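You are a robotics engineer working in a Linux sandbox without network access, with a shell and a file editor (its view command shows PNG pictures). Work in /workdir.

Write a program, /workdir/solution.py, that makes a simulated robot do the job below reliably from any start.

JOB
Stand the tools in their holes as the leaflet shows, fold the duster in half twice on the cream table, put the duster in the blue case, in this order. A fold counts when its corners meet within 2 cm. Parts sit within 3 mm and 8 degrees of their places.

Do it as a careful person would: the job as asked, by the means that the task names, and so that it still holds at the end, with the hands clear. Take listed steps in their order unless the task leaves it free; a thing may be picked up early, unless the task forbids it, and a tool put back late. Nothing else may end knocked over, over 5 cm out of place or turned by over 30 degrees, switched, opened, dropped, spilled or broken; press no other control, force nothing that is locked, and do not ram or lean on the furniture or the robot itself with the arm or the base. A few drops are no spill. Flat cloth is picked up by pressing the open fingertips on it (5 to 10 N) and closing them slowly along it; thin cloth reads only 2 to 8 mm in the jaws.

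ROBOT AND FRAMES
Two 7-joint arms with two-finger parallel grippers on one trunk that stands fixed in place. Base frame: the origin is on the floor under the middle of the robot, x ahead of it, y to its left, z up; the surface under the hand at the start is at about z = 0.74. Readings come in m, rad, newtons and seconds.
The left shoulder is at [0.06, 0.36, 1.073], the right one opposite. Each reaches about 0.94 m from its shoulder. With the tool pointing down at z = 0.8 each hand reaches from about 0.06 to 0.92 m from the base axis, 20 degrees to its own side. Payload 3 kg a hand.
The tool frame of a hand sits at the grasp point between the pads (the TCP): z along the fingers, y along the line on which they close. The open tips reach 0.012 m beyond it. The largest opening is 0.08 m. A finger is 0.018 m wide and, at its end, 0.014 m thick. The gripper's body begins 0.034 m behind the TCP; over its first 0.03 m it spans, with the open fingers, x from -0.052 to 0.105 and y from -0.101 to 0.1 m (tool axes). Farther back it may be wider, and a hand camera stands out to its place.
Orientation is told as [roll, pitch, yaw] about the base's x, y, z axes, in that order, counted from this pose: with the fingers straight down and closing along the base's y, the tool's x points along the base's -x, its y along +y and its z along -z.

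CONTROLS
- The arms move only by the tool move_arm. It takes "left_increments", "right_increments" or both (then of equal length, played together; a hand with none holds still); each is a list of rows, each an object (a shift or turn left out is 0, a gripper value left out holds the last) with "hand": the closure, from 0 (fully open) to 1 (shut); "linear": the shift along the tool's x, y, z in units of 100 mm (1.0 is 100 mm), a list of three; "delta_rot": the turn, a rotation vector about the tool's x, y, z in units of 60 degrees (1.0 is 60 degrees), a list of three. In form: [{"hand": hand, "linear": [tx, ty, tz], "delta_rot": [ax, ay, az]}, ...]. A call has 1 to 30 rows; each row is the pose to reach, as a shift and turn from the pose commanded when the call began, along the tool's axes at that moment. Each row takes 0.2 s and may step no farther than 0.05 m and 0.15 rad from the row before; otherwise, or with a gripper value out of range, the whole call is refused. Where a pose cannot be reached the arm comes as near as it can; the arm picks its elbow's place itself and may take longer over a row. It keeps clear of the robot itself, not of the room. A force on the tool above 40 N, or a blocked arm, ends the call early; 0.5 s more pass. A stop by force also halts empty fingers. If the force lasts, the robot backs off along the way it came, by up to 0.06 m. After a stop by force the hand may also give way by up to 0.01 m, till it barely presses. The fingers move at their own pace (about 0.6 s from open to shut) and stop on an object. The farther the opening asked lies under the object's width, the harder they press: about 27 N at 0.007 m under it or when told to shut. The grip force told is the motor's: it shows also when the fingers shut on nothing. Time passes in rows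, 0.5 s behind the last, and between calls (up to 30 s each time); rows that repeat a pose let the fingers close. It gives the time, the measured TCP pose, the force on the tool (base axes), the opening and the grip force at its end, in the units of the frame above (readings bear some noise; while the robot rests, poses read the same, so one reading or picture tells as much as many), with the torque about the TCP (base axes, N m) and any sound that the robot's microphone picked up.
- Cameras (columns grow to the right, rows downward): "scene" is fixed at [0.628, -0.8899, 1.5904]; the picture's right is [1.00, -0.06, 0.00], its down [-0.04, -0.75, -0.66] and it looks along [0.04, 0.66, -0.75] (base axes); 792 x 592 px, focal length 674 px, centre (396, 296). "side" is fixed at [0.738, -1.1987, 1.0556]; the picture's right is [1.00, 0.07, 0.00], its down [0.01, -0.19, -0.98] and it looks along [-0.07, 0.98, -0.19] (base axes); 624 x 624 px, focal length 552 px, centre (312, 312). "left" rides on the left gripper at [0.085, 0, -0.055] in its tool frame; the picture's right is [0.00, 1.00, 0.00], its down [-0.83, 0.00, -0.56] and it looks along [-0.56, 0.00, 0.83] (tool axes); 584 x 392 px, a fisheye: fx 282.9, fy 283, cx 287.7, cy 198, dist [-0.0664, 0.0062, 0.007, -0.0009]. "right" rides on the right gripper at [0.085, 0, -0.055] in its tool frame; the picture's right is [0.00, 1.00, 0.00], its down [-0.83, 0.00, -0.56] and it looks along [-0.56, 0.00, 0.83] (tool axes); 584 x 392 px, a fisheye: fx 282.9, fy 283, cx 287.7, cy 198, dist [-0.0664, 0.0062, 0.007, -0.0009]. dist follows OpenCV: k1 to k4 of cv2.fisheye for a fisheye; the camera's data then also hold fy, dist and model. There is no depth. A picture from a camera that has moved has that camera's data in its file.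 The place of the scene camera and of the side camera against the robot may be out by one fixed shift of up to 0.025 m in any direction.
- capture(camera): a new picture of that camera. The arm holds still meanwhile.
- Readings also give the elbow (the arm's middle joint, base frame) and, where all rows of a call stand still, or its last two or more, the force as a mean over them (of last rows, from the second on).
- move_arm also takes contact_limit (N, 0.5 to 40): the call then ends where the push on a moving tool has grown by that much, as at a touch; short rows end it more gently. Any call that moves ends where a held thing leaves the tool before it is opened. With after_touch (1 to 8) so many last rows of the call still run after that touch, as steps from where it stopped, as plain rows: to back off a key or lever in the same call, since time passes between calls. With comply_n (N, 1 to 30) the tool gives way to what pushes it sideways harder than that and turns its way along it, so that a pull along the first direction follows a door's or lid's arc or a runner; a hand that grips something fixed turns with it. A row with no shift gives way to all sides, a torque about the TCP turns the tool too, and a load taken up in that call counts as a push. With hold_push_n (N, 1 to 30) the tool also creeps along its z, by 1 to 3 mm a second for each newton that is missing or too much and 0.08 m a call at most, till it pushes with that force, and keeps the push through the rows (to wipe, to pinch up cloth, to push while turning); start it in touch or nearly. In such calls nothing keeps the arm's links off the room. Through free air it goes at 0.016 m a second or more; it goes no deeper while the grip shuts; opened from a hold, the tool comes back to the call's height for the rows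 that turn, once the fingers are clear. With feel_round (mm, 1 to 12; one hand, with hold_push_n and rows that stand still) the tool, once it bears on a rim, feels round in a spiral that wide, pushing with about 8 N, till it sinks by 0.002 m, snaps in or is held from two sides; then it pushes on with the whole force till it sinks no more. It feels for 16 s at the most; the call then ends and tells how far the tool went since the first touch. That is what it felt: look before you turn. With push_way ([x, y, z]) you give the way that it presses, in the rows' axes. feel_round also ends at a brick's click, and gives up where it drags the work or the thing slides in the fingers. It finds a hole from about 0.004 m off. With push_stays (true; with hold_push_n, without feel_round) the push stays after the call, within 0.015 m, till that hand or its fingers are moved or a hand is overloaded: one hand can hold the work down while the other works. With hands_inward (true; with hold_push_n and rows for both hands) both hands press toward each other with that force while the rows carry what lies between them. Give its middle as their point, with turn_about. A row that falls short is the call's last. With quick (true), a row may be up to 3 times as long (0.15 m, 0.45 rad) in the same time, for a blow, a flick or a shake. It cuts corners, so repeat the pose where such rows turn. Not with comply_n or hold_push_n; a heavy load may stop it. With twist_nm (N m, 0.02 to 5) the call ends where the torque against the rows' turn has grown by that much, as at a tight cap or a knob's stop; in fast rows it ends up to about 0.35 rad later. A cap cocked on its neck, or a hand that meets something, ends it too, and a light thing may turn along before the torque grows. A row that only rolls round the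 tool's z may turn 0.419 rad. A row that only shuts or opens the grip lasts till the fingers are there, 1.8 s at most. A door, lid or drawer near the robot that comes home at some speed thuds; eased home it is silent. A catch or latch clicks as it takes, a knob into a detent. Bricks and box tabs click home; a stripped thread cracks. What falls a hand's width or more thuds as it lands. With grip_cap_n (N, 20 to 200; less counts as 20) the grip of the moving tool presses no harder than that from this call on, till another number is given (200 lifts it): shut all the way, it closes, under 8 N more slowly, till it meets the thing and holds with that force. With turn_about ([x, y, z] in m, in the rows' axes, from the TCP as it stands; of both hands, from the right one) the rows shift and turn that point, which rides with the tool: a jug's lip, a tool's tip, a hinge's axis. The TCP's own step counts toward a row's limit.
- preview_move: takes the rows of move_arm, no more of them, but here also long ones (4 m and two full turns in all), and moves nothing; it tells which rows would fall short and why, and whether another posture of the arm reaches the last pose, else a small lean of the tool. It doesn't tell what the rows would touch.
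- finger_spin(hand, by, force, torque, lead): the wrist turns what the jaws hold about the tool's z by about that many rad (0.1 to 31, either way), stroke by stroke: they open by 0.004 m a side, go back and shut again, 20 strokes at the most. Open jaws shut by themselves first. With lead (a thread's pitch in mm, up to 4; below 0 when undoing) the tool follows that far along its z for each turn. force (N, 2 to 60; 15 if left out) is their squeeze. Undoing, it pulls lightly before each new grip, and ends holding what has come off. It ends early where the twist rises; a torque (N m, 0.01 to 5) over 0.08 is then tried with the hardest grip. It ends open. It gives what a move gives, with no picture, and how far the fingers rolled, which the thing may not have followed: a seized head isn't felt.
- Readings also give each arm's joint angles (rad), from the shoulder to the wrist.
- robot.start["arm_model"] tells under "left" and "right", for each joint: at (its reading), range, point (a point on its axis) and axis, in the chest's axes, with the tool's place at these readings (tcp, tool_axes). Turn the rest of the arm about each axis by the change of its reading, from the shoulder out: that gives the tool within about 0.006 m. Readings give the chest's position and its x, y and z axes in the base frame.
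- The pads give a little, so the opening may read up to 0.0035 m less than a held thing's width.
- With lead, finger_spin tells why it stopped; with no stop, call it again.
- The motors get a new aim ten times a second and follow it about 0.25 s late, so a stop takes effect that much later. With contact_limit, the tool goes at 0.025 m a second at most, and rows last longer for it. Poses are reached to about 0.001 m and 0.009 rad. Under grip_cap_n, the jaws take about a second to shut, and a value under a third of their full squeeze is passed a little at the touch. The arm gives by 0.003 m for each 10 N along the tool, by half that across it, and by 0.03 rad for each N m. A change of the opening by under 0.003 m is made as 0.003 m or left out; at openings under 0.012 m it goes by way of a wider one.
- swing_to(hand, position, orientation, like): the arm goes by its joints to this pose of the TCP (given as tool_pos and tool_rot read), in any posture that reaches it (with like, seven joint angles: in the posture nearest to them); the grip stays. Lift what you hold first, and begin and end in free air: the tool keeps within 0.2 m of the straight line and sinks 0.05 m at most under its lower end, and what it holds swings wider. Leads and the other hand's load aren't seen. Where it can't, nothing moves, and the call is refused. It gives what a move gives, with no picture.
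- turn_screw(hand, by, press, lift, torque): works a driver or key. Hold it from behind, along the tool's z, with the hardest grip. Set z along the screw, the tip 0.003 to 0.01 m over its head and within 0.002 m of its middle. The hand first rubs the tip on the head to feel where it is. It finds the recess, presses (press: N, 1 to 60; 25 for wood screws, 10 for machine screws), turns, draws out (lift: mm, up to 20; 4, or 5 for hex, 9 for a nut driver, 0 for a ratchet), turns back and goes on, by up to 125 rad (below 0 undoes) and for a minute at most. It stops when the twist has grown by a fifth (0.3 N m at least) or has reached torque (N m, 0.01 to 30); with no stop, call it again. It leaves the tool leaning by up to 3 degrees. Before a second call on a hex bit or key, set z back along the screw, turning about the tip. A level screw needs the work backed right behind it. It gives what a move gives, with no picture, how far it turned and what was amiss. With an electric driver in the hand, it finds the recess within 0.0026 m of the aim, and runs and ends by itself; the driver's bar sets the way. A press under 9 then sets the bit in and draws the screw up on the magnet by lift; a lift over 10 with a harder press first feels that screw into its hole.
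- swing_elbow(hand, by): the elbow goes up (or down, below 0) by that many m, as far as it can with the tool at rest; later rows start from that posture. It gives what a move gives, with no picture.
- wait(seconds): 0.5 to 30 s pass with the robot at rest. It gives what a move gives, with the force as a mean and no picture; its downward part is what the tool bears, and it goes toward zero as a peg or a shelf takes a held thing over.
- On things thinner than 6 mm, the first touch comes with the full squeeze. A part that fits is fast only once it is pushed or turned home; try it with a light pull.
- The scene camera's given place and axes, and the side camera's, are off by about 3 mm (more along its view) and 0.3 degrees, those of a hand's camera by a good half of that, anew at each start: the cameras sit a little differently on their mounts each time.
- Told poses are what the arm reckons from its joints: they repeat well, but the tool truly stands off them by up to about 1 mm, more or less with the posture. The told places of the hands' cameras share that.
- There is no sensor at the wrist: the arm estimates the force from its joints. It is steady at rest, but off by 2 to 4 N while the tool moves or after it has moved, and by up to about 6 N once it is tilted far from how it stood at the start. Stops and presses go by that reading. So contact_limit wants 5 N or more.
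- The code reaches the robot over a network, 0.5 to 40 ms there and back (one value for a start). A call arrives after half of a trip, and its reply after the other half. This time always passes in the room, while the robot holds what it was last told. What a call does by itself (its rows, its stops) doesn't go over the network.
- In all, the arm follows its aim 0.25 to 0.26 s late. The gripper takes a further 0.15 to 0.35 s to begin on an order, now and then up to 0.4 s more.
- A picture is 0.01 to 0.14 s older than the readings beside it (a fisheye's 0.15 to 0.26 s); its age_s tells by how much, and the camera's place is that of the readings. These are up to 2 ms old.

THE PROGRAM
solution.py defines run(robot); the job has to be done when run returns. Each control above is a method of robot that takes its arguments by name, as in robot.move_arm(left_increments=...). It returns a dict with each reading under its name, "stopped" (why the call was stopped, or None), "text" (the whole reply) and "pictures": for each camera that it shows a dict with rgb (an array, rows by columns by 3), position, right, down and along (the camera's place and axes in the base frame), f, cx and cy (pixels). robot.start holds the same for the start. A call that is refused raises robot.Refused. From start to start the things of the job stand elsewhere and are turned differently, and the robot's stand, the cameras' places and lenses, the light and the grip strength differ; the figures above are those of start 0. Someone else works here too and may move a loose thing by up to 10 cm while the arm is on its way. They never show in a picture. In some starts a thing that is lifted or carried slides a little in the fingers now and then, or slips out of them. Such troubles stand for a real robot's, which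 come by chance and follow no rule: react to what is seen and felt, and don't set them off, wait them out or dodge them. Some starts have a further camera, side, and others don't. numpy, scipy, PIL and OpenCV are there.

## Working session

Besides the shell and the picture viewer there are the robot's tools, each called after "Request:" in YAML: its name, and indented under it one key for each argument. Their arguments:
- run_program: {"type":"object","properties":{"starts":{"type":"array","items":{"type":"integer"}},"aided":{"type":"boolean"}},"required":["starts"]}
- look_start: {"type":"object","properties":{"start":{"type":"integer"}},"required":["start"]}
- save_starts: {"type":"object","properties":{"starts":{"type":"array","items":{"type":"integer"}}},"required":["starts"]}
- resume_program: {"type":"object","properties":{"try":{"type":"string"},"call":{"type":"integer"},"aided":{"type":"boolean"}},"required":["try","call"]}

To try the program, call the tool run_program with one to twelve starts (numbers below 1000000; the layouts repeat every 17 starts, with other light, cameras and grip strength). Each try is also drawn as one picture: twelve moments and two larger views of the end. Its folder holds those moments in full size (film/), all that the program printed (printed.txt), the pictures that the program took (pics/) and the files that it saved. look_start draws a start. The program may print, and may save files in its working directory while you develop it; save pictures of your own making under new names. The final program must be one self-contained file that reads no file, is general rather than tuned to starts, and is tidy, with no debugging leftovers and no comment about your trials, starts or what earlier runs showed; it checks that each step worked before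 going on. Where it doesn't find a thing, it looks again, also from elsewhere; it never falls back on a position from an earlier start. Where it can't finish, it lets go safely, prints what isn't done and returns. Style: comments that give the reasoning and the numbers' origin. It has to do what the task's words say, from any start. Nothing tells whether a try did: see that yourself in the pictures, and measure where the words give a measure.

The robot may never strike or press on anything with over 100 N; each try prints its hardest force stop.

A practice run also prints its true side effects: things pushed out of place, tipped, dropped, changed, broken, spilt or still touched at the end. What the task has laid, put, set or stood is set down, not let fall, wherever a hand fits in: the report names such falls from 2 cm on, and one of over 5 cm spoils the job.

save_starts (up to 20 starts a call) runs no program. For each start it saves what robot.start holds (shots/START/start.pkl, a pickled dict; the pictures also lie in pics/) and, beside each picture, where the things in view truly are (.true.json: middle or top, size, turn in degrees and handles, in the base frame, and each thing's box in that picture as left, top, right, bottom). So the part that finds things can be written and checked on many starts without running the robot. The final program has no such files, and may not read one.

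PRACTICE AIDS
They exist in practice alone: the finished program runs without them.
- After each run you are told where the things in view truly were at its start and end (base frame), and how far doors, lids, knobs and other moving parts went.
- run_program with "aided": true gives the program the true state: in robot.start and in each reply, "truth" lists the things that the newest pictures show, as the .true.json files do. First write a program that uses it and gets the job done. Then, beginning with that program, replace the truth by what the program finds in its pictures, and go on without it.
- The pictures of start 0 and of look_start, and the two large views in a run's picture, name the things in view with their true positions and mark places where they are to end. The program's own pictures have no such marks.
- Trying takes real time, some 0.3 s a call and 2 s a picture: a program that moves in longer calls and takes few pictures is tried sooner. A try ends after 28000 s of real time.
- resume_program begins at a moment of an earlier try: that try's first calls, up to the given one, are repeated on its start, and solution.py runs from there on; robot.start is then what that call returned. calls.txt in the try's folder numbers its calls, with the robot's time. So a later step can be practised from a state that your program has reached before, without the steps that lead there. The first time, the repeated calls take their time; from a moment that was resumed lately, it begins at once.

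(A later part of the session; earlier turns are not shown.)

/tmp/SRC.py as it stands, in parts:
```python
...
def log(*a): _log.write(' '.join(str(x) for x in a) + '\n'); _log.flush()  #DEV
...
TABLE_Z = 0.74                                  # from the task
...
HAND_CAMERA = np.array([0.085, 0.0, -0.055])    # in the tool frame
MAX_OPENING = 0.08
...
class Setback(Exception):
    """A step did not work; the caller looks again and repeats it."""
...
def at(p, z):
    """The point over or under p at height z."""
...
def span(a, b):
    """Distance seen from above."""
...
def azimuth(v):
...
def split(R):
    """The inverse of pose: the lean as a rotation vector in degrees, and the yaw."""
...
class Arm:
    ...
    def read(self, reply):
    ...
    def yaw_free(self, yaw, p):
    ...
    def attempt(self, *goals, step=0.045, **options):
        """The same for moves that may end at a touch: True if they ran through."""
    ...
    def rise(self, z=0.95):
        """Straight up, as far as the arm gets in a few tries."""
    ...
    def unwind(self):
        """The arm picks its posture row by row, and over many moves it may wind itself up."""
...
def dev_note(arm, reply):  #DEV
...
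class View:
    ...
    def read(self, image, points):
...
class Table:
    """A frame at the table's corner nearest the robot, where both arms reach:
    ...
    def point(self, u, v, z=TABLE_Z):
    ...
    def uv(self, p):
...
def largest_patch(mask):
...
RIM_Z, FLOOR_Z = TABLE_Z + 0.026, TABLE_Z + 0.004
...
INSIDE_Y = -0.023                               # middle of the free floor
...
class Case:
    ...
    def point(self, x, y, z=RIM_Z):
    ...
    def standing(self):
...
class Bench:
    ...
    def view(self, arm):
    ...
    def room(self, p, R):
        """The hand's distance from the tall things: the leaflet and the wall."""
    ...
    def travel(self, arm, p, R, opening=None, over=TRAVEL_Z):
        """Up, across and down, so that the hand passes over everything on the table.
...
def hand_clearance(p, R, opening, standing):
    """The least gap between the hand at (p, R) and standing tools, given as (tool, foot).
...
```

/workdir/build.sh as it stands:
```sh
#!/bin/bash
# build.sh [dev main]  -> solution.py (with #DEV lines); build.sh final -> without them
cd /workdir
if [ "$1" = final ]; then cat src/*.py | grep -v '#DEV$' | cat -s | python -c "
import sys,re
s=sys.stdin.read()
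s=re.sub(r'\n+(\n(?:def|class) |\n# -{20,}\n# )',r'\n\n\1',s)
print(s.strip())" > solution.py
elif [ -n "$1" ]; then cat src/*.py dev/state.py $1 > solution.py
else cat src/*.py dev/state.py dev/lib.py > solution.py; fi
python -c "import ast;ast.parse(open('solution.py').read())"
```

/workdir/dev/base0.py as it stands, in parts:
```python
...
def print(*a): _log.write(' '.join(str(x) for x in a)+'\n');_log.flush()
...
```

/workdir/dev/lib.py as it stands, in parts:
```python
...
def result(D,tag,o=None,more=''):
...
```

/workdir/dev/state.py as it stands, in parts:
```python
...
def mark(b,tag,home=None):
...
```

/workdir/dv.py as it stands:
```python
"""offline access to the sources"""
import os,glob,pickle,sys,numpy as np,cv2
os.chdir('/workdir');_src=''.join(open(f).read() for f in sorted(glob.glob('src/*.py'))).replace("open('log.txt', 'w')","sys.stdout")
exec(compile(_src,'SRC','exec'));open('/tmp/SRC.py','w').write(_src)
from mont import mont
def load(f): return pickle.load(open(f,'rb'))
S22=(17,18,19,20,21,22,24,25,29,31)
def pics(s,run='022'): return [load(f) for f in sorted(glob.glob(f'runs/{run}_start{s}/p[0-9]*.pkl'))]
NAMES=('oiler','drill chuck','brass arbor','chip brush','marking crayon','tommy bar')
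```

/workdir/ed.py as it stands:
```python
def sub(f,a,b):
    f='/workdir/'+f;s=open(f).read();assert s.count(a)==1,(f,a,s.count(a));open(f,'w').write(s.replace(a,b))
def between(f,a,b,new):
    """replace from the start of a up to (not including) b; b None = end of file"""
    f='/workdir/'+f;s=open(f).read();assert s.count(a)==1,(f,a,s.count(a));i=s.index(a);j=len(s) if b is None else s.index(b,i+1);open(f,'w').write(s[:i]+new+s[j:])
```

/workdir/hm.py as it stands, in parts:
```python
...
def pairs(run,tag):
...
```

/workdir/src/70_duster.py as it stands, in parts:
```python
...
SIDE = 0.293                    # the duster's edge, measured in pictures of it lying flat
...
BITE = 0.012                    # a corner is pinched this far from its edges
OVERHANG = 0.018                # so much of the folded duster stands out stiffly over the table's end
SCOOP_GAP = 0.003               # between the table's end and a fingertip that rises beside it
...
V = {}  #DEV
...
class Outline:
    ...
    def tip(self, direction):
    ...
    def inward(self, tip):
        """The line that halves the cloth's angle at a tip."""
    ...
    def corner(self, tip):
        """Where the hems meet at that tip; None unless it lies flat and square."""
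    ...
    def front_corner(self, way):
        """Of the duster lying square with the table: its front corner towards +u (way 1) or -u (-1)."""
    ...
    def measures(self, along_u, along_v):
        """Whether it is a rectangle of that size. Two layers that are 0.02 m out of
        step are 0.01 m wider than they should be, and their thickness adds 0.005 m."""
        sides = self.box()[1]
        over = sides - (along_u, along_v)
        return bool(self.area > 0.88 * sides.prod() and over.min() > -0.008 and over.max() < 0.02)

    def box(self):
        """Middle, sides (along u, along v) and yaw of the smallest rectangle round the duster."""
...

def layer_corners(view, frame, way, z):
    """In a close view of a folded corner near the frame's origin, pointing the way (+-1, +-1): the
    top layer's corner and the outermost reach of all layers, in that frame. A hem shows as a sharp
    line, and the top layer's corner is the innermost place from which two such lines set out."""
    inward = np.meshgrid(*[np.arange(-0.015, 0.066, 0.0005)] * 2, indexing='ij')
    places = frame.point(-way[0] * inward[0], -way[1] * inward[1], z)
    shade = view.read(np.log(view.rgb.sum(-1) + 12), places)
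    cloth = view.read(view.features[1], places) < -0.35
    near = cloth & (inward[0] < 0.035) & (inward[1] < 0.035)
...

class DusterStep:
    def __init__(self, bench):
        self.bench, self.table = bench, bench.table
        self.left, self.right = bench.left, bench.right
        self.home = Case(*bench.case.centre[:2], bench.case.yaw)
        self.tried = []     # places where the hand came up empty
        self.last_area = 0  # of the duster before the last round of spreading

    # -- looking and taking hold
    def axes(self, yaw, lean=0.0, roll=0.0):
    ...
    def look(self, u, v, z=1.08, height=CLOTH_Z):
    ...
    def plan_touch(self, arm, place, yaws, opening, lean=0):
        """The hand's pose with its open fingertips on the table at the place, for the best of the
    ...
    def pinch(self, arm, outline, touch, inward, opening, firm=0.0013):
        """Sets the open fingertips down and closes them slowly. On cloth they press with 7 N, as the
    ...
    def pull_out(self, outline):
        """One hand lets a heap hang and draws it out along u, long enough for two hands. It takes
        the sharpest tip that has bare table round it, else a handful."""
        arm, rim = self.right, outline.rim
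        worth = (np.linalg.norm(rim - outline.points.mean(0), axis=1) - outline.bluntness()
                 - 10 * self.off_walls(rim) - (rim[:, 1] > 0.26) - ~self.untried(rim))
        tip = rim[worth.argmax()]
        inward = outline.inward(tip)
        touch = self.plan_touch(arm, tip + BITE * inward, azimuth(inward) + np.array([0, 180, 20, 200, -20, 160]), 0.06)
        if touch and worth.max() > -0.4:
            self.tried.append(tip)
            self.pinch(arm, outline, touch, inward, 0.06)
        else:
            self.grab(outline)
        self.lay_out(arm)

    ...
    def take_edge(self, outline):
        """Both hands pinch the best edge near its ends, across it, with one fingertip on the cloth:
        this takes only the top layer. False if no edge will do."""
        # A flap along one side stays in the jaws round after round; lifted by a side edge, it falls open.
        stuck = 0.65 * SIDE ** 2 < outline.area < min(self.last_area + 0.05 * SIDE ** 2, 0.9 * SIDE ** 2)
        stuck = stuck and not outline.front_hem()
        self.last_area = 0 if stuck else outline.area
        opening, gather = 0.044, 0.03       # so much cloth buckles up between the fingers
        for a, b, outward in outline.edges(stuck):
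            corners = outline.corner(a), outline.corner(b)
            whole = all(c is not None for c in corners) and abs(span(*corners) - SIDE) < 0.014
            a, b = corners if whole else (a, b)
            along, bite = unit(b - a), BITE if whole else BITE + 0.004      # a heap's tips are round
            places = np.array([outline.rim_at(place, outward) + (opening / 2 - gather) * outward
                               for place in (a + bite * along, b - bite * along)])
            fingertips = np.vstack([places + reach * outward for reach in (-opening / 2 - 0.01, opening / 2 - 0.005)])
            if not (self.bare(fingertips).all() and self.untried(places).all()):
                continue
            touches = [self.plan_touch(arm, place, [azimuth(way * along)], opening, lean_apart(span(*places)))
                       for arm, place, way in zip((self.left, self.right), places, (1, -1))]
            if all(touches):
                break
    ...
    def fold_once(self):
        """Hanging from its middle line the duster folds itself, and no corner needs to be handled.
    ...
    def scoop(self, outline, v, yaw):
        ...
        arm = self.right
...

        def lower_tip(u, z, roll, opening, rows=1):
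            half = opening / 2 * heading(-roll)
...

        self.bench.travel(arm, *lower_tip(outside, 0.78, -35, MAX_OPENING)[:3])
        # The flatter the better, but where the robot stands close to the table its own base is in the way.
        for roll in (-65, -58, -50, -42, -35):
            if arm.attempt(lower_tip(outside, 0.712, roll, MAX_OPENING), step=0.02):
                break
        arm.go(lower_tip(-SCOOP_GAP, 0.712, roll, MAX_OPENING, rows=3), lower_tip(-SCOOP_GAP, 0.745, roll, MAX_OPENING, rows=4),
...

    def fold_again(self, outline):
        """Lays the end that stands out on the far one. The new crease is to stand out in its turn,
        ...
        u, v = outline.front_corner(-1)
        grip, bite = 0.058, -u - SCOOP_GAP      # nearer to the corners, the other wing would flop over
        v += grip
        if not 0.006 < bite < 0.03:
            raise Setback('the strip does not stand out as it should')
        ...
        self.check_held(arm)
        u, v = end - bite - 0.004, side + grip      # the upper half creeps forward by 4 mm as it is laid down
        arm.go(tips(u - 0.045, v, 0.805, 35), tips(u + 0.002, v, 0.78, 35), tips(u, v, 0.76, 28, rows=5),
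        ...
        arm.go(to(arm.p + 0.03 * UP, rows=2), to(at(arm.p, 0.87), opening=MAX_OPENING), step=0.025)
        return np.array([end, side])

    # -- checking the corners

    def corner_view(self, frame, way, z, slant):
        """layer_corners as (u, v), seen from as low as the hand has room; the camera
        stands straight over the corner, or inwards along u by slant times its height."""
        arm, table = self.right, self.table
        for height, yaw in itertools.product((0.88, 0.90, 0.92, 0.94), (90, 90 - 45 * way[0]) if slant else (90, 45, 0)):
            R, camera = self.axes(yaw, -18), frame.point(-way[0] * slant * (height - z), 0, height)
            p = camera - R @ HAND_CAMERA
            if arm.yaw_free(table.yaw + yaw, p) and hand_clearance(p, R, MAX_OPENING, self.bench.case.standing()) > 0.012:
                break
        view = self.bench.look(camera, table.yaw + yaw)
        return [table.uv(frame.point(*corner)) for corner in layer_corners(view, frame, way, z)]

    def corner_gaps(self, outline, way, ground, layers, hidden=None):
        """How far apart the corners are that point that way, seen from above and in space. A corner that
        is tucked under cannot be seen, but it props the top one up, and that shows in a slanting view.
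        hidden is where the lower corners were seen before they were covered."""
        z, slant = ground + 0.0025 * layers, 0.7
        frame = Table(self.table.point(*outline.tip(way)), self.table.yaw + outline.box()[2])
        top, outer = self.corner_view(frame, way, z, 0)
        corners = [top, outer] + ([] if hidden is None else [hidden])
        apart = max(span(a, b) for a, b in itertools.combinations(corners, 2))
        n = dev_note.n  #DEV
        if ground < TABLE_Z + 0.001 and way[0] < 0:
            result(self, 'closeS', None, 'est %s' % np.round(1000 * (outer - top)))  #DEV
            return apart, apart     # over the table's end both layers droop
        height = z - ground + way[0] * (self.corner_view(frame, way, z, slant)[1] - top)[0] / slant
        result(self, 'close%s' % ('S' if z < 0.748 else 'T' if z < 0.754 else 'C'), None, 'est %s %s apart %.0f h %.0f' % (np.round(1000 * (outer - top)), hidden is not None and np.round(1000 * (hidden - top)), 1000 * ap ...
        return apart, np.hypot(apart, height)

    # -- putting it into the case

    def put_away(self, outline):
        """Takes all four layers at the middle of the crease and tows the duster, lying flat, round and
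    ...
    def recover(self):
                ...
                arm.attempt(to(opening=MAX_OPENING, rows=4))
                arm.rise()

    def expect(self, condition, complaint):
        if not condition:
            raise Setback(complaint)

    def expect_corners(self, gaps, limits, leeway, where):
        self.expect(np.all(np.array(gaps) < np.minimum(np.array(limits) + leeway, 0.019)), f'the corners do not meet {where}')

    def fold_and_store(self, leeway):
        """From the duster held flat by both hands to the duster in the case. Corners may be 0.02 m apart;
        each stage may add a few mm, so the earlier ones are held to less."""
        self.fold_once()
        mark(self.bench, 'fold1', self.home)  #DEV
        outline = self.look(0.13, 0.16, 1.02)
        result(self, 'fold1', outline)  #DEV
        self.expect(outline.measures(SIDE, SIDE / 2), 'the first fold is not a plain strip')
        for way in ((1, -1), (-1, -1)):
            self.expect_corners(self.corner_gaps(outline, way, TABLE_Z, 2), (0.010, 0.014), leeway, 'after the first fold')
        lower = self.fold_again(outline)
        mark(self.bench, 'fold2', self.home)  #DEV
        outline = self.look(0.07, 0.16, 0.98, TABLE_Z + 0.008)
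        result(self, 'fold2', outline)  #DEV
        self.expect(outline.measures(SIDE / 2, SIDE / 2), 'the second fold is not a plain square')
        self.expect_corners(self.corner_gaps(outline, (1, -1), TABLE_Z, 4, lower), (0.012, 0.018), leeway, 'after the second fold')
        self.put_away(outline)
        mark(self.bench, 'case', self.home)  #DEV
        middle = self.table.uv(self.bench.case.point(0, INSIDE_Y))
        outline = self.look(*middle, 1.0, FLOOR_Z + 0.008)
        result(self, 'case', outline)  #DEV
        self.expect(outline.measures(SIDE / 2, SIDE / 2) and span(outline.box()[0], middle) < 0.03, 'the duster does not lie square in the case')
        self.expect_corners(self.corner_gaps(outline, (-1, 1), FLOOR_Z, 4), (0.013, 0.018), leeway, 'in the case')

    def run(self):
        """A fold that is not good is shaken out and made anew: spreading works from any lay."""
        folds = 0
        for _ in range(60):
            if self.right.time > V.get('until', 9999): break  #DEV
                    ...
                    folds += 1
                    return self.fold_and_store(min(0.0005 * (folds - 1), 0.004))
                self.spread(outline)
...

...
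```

```bash
cd /workdir; cp src/70_duster.py dev/old70h.py; cat > /tmp/a.py <<'E'
from ed import *
f='src/70_duster.py'
between(f,'def layer_corners(','class DusterStep:','''class CornerView:
    """A close view of a folded corner, laid on a fine grid at height z. The corner lies near the
    frame's origin and points the way (+-1, +-1); both of the grid's axes run inwards."""
    STEP = 0.0005

    def __init__(self, view, frame, way, z):
        self.view, self.frame, self.way, self.z = view, frame, np.array(way), z
        self.ticks = np.arange(-0.05, 0.066, self.STEP)
        self.inward = np.meshgrid(self.ticks, self.ticks, indexing='ij')
        places = frame.point(-way[0] * self.inward[0], -way[1] * self.inward[1], z)
        self.shade = view.read(np.log(view.rgb.sum(-1) + 12), places)
        self.cloth = largest_patch(ndimage.gaussian_filter(view.read(view.features[1], places), 1) < -0.35)

    def hems(self):
        """Where a sharp line of any direction shows. A flat hem changes ln(brightness) by 0.008 or more
        a cell, over a centimetre or more; the weave and the grain do so only in short specks."""
        rises = [ndimage.gaussian_filter(self.shade, 1.3, order=order) for order in ((1, 0), (0, 1))]
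        rises = [rise - ndimage.median_filter(rise, size=size) for rise, size in zip(rises, ((15, 1), (1, 15)))]
        sharp, along = 0, np.arange(-8, 8.1, 0.5)
        for c, s, _ in (heading(angle) for angle in range(0, 180, 10)):
            line = np.zeros((19, 19), np.float32)
            np.add.at(line, (np.round(9 - along * s).astype(int), np.round(9 + along * c).astype(int)), 1 / len(along))
            sharp = np.maximum(sharp, abs(cv2.filter2D(c * rises[0] + s * rises[1], -1, line)))
        noise = np.median(sharp[self.cloth & (np.minimum(*self.inward) > 0.02)])
        patches = ndimage.label(sharp > max(0.008, 2.5 * noise), np.ones((3, 3)))[0]
        lengths = [np.hypot(a.stop - a.start, b.stop - b.start) for a, b in ndimage.find_objects(patches)]
        return np.array([0, *lengths])[patches] > 0.01 / self.STEP

    def corners(self):
        """As seen from straight above: the outermost reach of all layers, the top layer's corner, and
        any steps in the rim. The top layer begins where no hem lies farther in, however it curls; a
        step is the corner of a lower layer that is short or tucked under."""
        near = self.cloth & (np.maximum(*self.inward) < 0.035) & (np.minimum(*self.inward) > -0.015)
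        if near.sum() < 400 or not self.cloth[-20:, -20:].all():
            raise Setback('the folded corner is not in the picture')
        outer = np.array([np.percentile(side[near], 0.5) for side in self.inward])
        a, b = self.inward[0] - outer[0], self.inward[1] - outer[1]
        busy = (self.hems() | ~self.cloth) & (np.maximum(a, b) < 0.045) & (a + b < 0.06)
        quiet = ~np.logical_or.accumulate(np.logical_or.accumulate(busy[::-1, ::-1], 0), 1)[::-1, ::-1]
        tops = np.maximum(np.c_[a[quiet], b[quiet]] - 0.002, 0)     # a hem's line is 4 mm wide
        found = [outer, outer + tops[np.linalg.norm(tops, axis=1).argmin()]]
        for axis, cloth in enumerate((self.cloth, self.cloth.T)):
            rim = np.where(cloth.any(0), self.ticks[cloth.argmax(0)], self.ticks[-1])
            lane = np.flatnonzero(abs(self.ticks - outer[1 - axis] - 0.0255) < 0.0195)
            lane = lane[lane < len(rim) - 8]
            jump = np.array([np.median(rim[k - 8:k - 2]) - np.median(rim[k + 3:k + 9]) for k in lane])
            steps = lane[jump > np.median(jump) + 0.0018]       # the weave frays the rim by under 1 mm
            found += [np.roll([rim[k + 6], self.ticks[k] - 0.002], axis) for k in steps[-1:]]
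        return [self.frame.point(*(-self.way * corner)) for corner in found]

    def top_z(self, corner):
        """As seen at a flat angle along the first axis: how high the layers stand at that corner.
        The higher they do, the farther out they seem to reach."""
        a, b = -self.way * self.frame.uv(corner)
        camera = -self.way[0] * self.frame.uv(self.view.position)[0]
        reach = np.percentile(self.inward[0][self.cloth & (abs(self.inward[1] - b) < 0.008)], 0.3)
        return self.z + (self.view.position[2] - self.z) * (a - reach) / (camera - reach)


''')
between(f,'    def corner_view(','    # -- putting it into the case','''    def corner_view(self, frame, way, z, slant):
        """A CornerView from as low as the hand has room. The camera stands straight over
        the corner, or inwards along u by slant times its height and looks outwards."""
        arm, bench = self.right, self.bench
        views = ((90 - 90 * way[0], 10),) if slant else ((90, -18), (45, -18), (0, -18))
        for height, (yaw, lean) in itertools.product(np.arange(0.83 if slant else 0.88, 0.95, 0.02), views):
            R, camera = self.axes(yaw, lean), frame.point(-way[0] * slant * (height - z), 0, height)
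            p = camera - R @ HAND_CAMERA
            if arm.yaw_free(split(R)[1], p) and hand_clearance(p, R, MAX_OPENING, bench.case.standing()) > 0.012:
                break
        return CornerView(bench.look(camera, self.table.yaw + yaw, lean), frame, way, z)

    def check_corners(self, outline, way, ground, layers, limits, hidden=()):
        """Checks how far apart the corners are that point that way, seen from above, and how high the
        top one stands; returns them. hidden are corners as seen before they were covered."""
        z = ground + 0.0025 * layers
        frame = Table(self.table.point(*outline.tip(way)), self.table.yaw + outline.box()[2])
        corners = self.corner_view(frame, way, z, 0).corners()
        apart = max(span(a, b) for a, b in itertools.combinations([*corners, *hidden], 2))
        n = dev_note.n; hh = 0  #DEV
        height = 0.0        # over the table's end the layers droop
        if self.table.uv(corners[0])[0] > 0 and (apart < limits[0] or V.get('all')):
            height = self.corner_view(frame, way, z, 1.8).top_z(np.mean(corners[:2], 0)) - ground
        result(self, 'close%s' % ('S' if z < 0.748 else 'T' if z < 0.753 else 'C'), None, 'first p%d est %s hid %s gap %.0f h %.0f' % (n, np.round(1000 * self.table.uv(corners)).astype(int).tolist(), len(hidden) and np.round(1000 * self.table.uv(hidden)).astype(int).tolist(), 1000 * apart, 1000 * height))  #DEV
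        self.expect(apart < limits[0] and height < limits[1], 'the corners do not meet')
        return corners

''')
between(f,'    def expect_corners(','    def run(self):','''    def fold_and_store(self, leeway):
        """From the duster held flat by both hands to the duster in the case. Corners may be 0.02 m apart.
        The pictures may miss 5 mm of that, and each stage may add a mm or two."""
        self.fold_once()
        mark(self.bench, 'fold1', self.home)  #DEV
        outline = self.look(0.13, 0.16, 1.02)
        result(self, 'fold1', outline)  #DEV
        self.expect(outline.measures(SIDE, SIDE / 2), 'the first fold is not a plain strip')
        far = self.check_corners(outline, (1, -1), TABLE_Z, 2, leeway + (0.0115, 0.016))
        self.check_corners(outline, (-1, -1), TABLE_Z, 2, leeway + (0.0125, 0.016))
        moved = self.fold_again(outline) - far[0]
        mark(self.bench, 'fold2', self.home)  #DEV
        outline = self.look(0.07, 0.16, 0.98, TABLE_Z + 0.008)
        result(self, 'fold2', outline)  #DEV
        self.expect(outline.measures(SIDE / 2, SIDE / 2), 'the second fold is not a plain square')
        self.check_corners(outline, (1, -1), TABLE_Z, 4, leeway + (0.0135, 0.024), far + moved)
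        self.put_away(outline)
        mark(self.bench, 'case', self.home)  #DEV
        middle = self.table.uv(self.bench.case.point(0, INSIDE_Y))
        outline = self.look(*middle, 1.0, FLOOR_Z + 0.008)
        result(self, 'case', outline)  #DEV
        self.expect(outline.measures(SIDE / 2, SIDE / 2) and span(outline.box()[0], middle) < 0.03, 'the duster does not lie square in the case')
        self.check_corners(outline, (-1, 1), FLOOR_Z, 4, leeway + (0.0145, 0.024))
        if self.right.time < V.get('again', 0): raise Setback('AGAIN')  #DEV

''')
sub(f,"self.fold_and_store(min(0.0005 * (folds - 1), 0.004))","self.fold_and_store(np.minimum(np.array([0.0002, 0.001]) * (folds - 1), (0.002, 0.015)))")
sub(f,"for _ in range(60):","for _ in range(150):")
sub(f,'''        step are 0.01 m wider than they should be, and their thickness adds 0.005 m."""
        sides = self.box()[1]
        over = sides - (along_u, along_v)
        return bool(self.area > 0.88 * sides.prod() and over.min() > -0.008 and over.max() < 0.02)''','''        step are 0.01 m wider than they should be, and their thickness adds 0.005 m.
        What droops over the table's end may make it look 0.015 m shorter."""
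        sides = self.box()[1]
        over = sides - (along_u, along_v)
        return bool(self.area > 0.88 * sides.prod() and np.all(over > (-0.02, -0.008)) and over.max() < 0.02)''')
sub(f,'''        grip, bite = 0.058, -u - SCOOP_GAP      # nearer to the corners, the other wing would flop over
        v += grip
        if not 0.006 < bite < 0.03:''','''        # The end may droop, so the far one also has a say in how much of it the fingers will get.
        bite = (SIDE + 0.003 - outline.front_corner(1)[0] - u) / 2 - SCOOP_GAP
        grip = 0.058        # nearer to the corners, the other wing would flop over
        v += grip
        if not 0.006 < bite < 0.03:''')
sub(f,"u, v = end - bite - 0.004, side + grip      # the upper half creeps forward by 4 mm as it is laid down",
      "u, v = end - bite - 0.005, side + grip - 0.002      # by so much the upper half creeps as it is laid down")
sub(f,"        return np.array([end, side])\n","        return self.table.point(end, side)\n")
sub(f,'''        self.bench.travel(arm, *lower_tip(outside, 0.78, -35, MAX_OPENING)[:3])
''','''        arm.rise()
        arm.unwind()
        self.bench.travel(arm, *lower_tip(outside, 0.78, -35, MAX_OPENING)[:3])
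''')
sub(f,'''            if arm.attempt(lower_tip(outside, 0.712, roll, MAX_OPENING), step=0.02):
''','''            goal = lower_tip(outside, 0.712, roll, MAX_OPENING)
            if arm.attempt(goal, step=0.02) and np.linalg.norm(arm.p - goal[0]) < 0.004:
''')
sub(f,'''        """One hand lets a heap hang and draws it out along u, long enough for two hands. It takes
        the sharpest tip that has bare table round it, else a handful."""''','''        """One hand lets a heap hang and draws it out along u, long enough for two hands. It takes
        the top layer at the sharpest tip that has bare table round it, else a handful."""''')
sub(f,'''        touch = self.plan_touch(arm, tip + BITE * inward, azimuth(inward) + np.array([0, 180, 20, 200, -20, 160]), 0.06)
''','''        place = tip + (GATHER - EDGE_OPENING / 2) * inward
        touch = self.plan_touch(arm, place, azimuth(inward) + np.array([90, 270, 70, 250, 110, 290]), EDGE_OPENING)
''')
sub(f,"self.pinch(arm, outline, touch, inward, 0.06)","self.pinch(arm, outline, touch, inward, EDGE_OPENING)")
sub(f,"        opening, gather = 0.044, 0.03       # so much cloth buckles up between the fingers\n","        opening = EDGE_OPENING\n")
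sub(f,"(opening / 2 - gather) * outward","(opening / 2 - GATHER) * outward")
sub(f,"OVERHANG = 0.018 ","EDGE_OPENING, GATHER = 0.044, 0.03      # a pinch across a hem: so much cloth buckles up in the jaws\nOVERHANG = 0.018 ")
E
python - < /tmp/a.py
cat > dev/m23.py <<'E'
V.update(all=True,again=2000,until=2300)
E
./build.sh "dev/lib.py dev/m23.py"
cat > /tmp/b.py <<'E'
from hm import *
import time
for tag in ('closeT','closeC'):
  for name,vs,fr,way,g,z,C,l in pairs('076_start',tag):
    t=time.time();c=CornerView(vs[0],fr,way,z).corners();h=CornerView(vs[1],fr,way,z).top_z(np.mean(c[:2],0))-g
    print(name[:3],'%.0f:%.0f h%.0f:%.0f |'%(1000*np.linalg.norm(C[:,None,:2]-C[:,:2],axis=2).max(),1000*max(span(a,b) for a in c for b in c),1000*(C[:,2].max()-g),1000*h),end=' ')
print(time.time()-t)
E
python - < /tmp/b.py
```

```text
155 6:7 h17:14 | 155 8:10 h18:17 | 155 12:10 h19:17 | 155 28:27 h23:26 | 156 13:16 h23:16 | 156 28:14 h18:13 | 156 15:16 h24:13 | 156 12:14 h22:14 | 157 12:11 h8:15 | 157 6:6 h10:12 | 158 32:26 h8:13 | 158 10:12 h18:18 | 158 9:10 h11:17 | 158 18:14 h6:12 | 159 10:9 h13:16 | 159 13:12 h9:14 | 159 8:12 h8:16 | 159 12:11 h17:18 | 159 19:19 h15:14 | 159 8:8 h14:14 | 160 13:11 h11:15 | 160 11:11 h18:14 | 160 12:14 h11:17 | 160 5:8 h21:19 | 161 9:11 h20:14 | 161 6:4 h14:13 | 161 11:11 h22:23 | 161 51:34 h4:-1 | 162 5:7 h9:10 | 163 11:8 h16:12 | 163 10:8 h12:14 | 164 18:19 h29:20 | 164 23:18 h27:19 | 164 24:16 h8:14 | 165 18:15 h8:12 | 165 8:12 h18:13 | 166 18:9 h12:14 | 166 9:11 h10:18 | 166 8:15 h26:21 | 156 10:16 h23:13 | 156 12:15 h23:23 | 157 7:9 h8:13 | 157 3:5 h11:13 | 158 19:19 h6:11 | 160 8:10 h22:17 | 160 10:12 h20:15 | 161 9:7 h22:21 | 162 5:6 h9:9 | 163 6:9 h18:15 | 163 7:7 h14:18 | 164 27:44 h29:23 | 164 23:15 h9:12 | 165 4:10 h18:10 | 0.0923008918762207
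```

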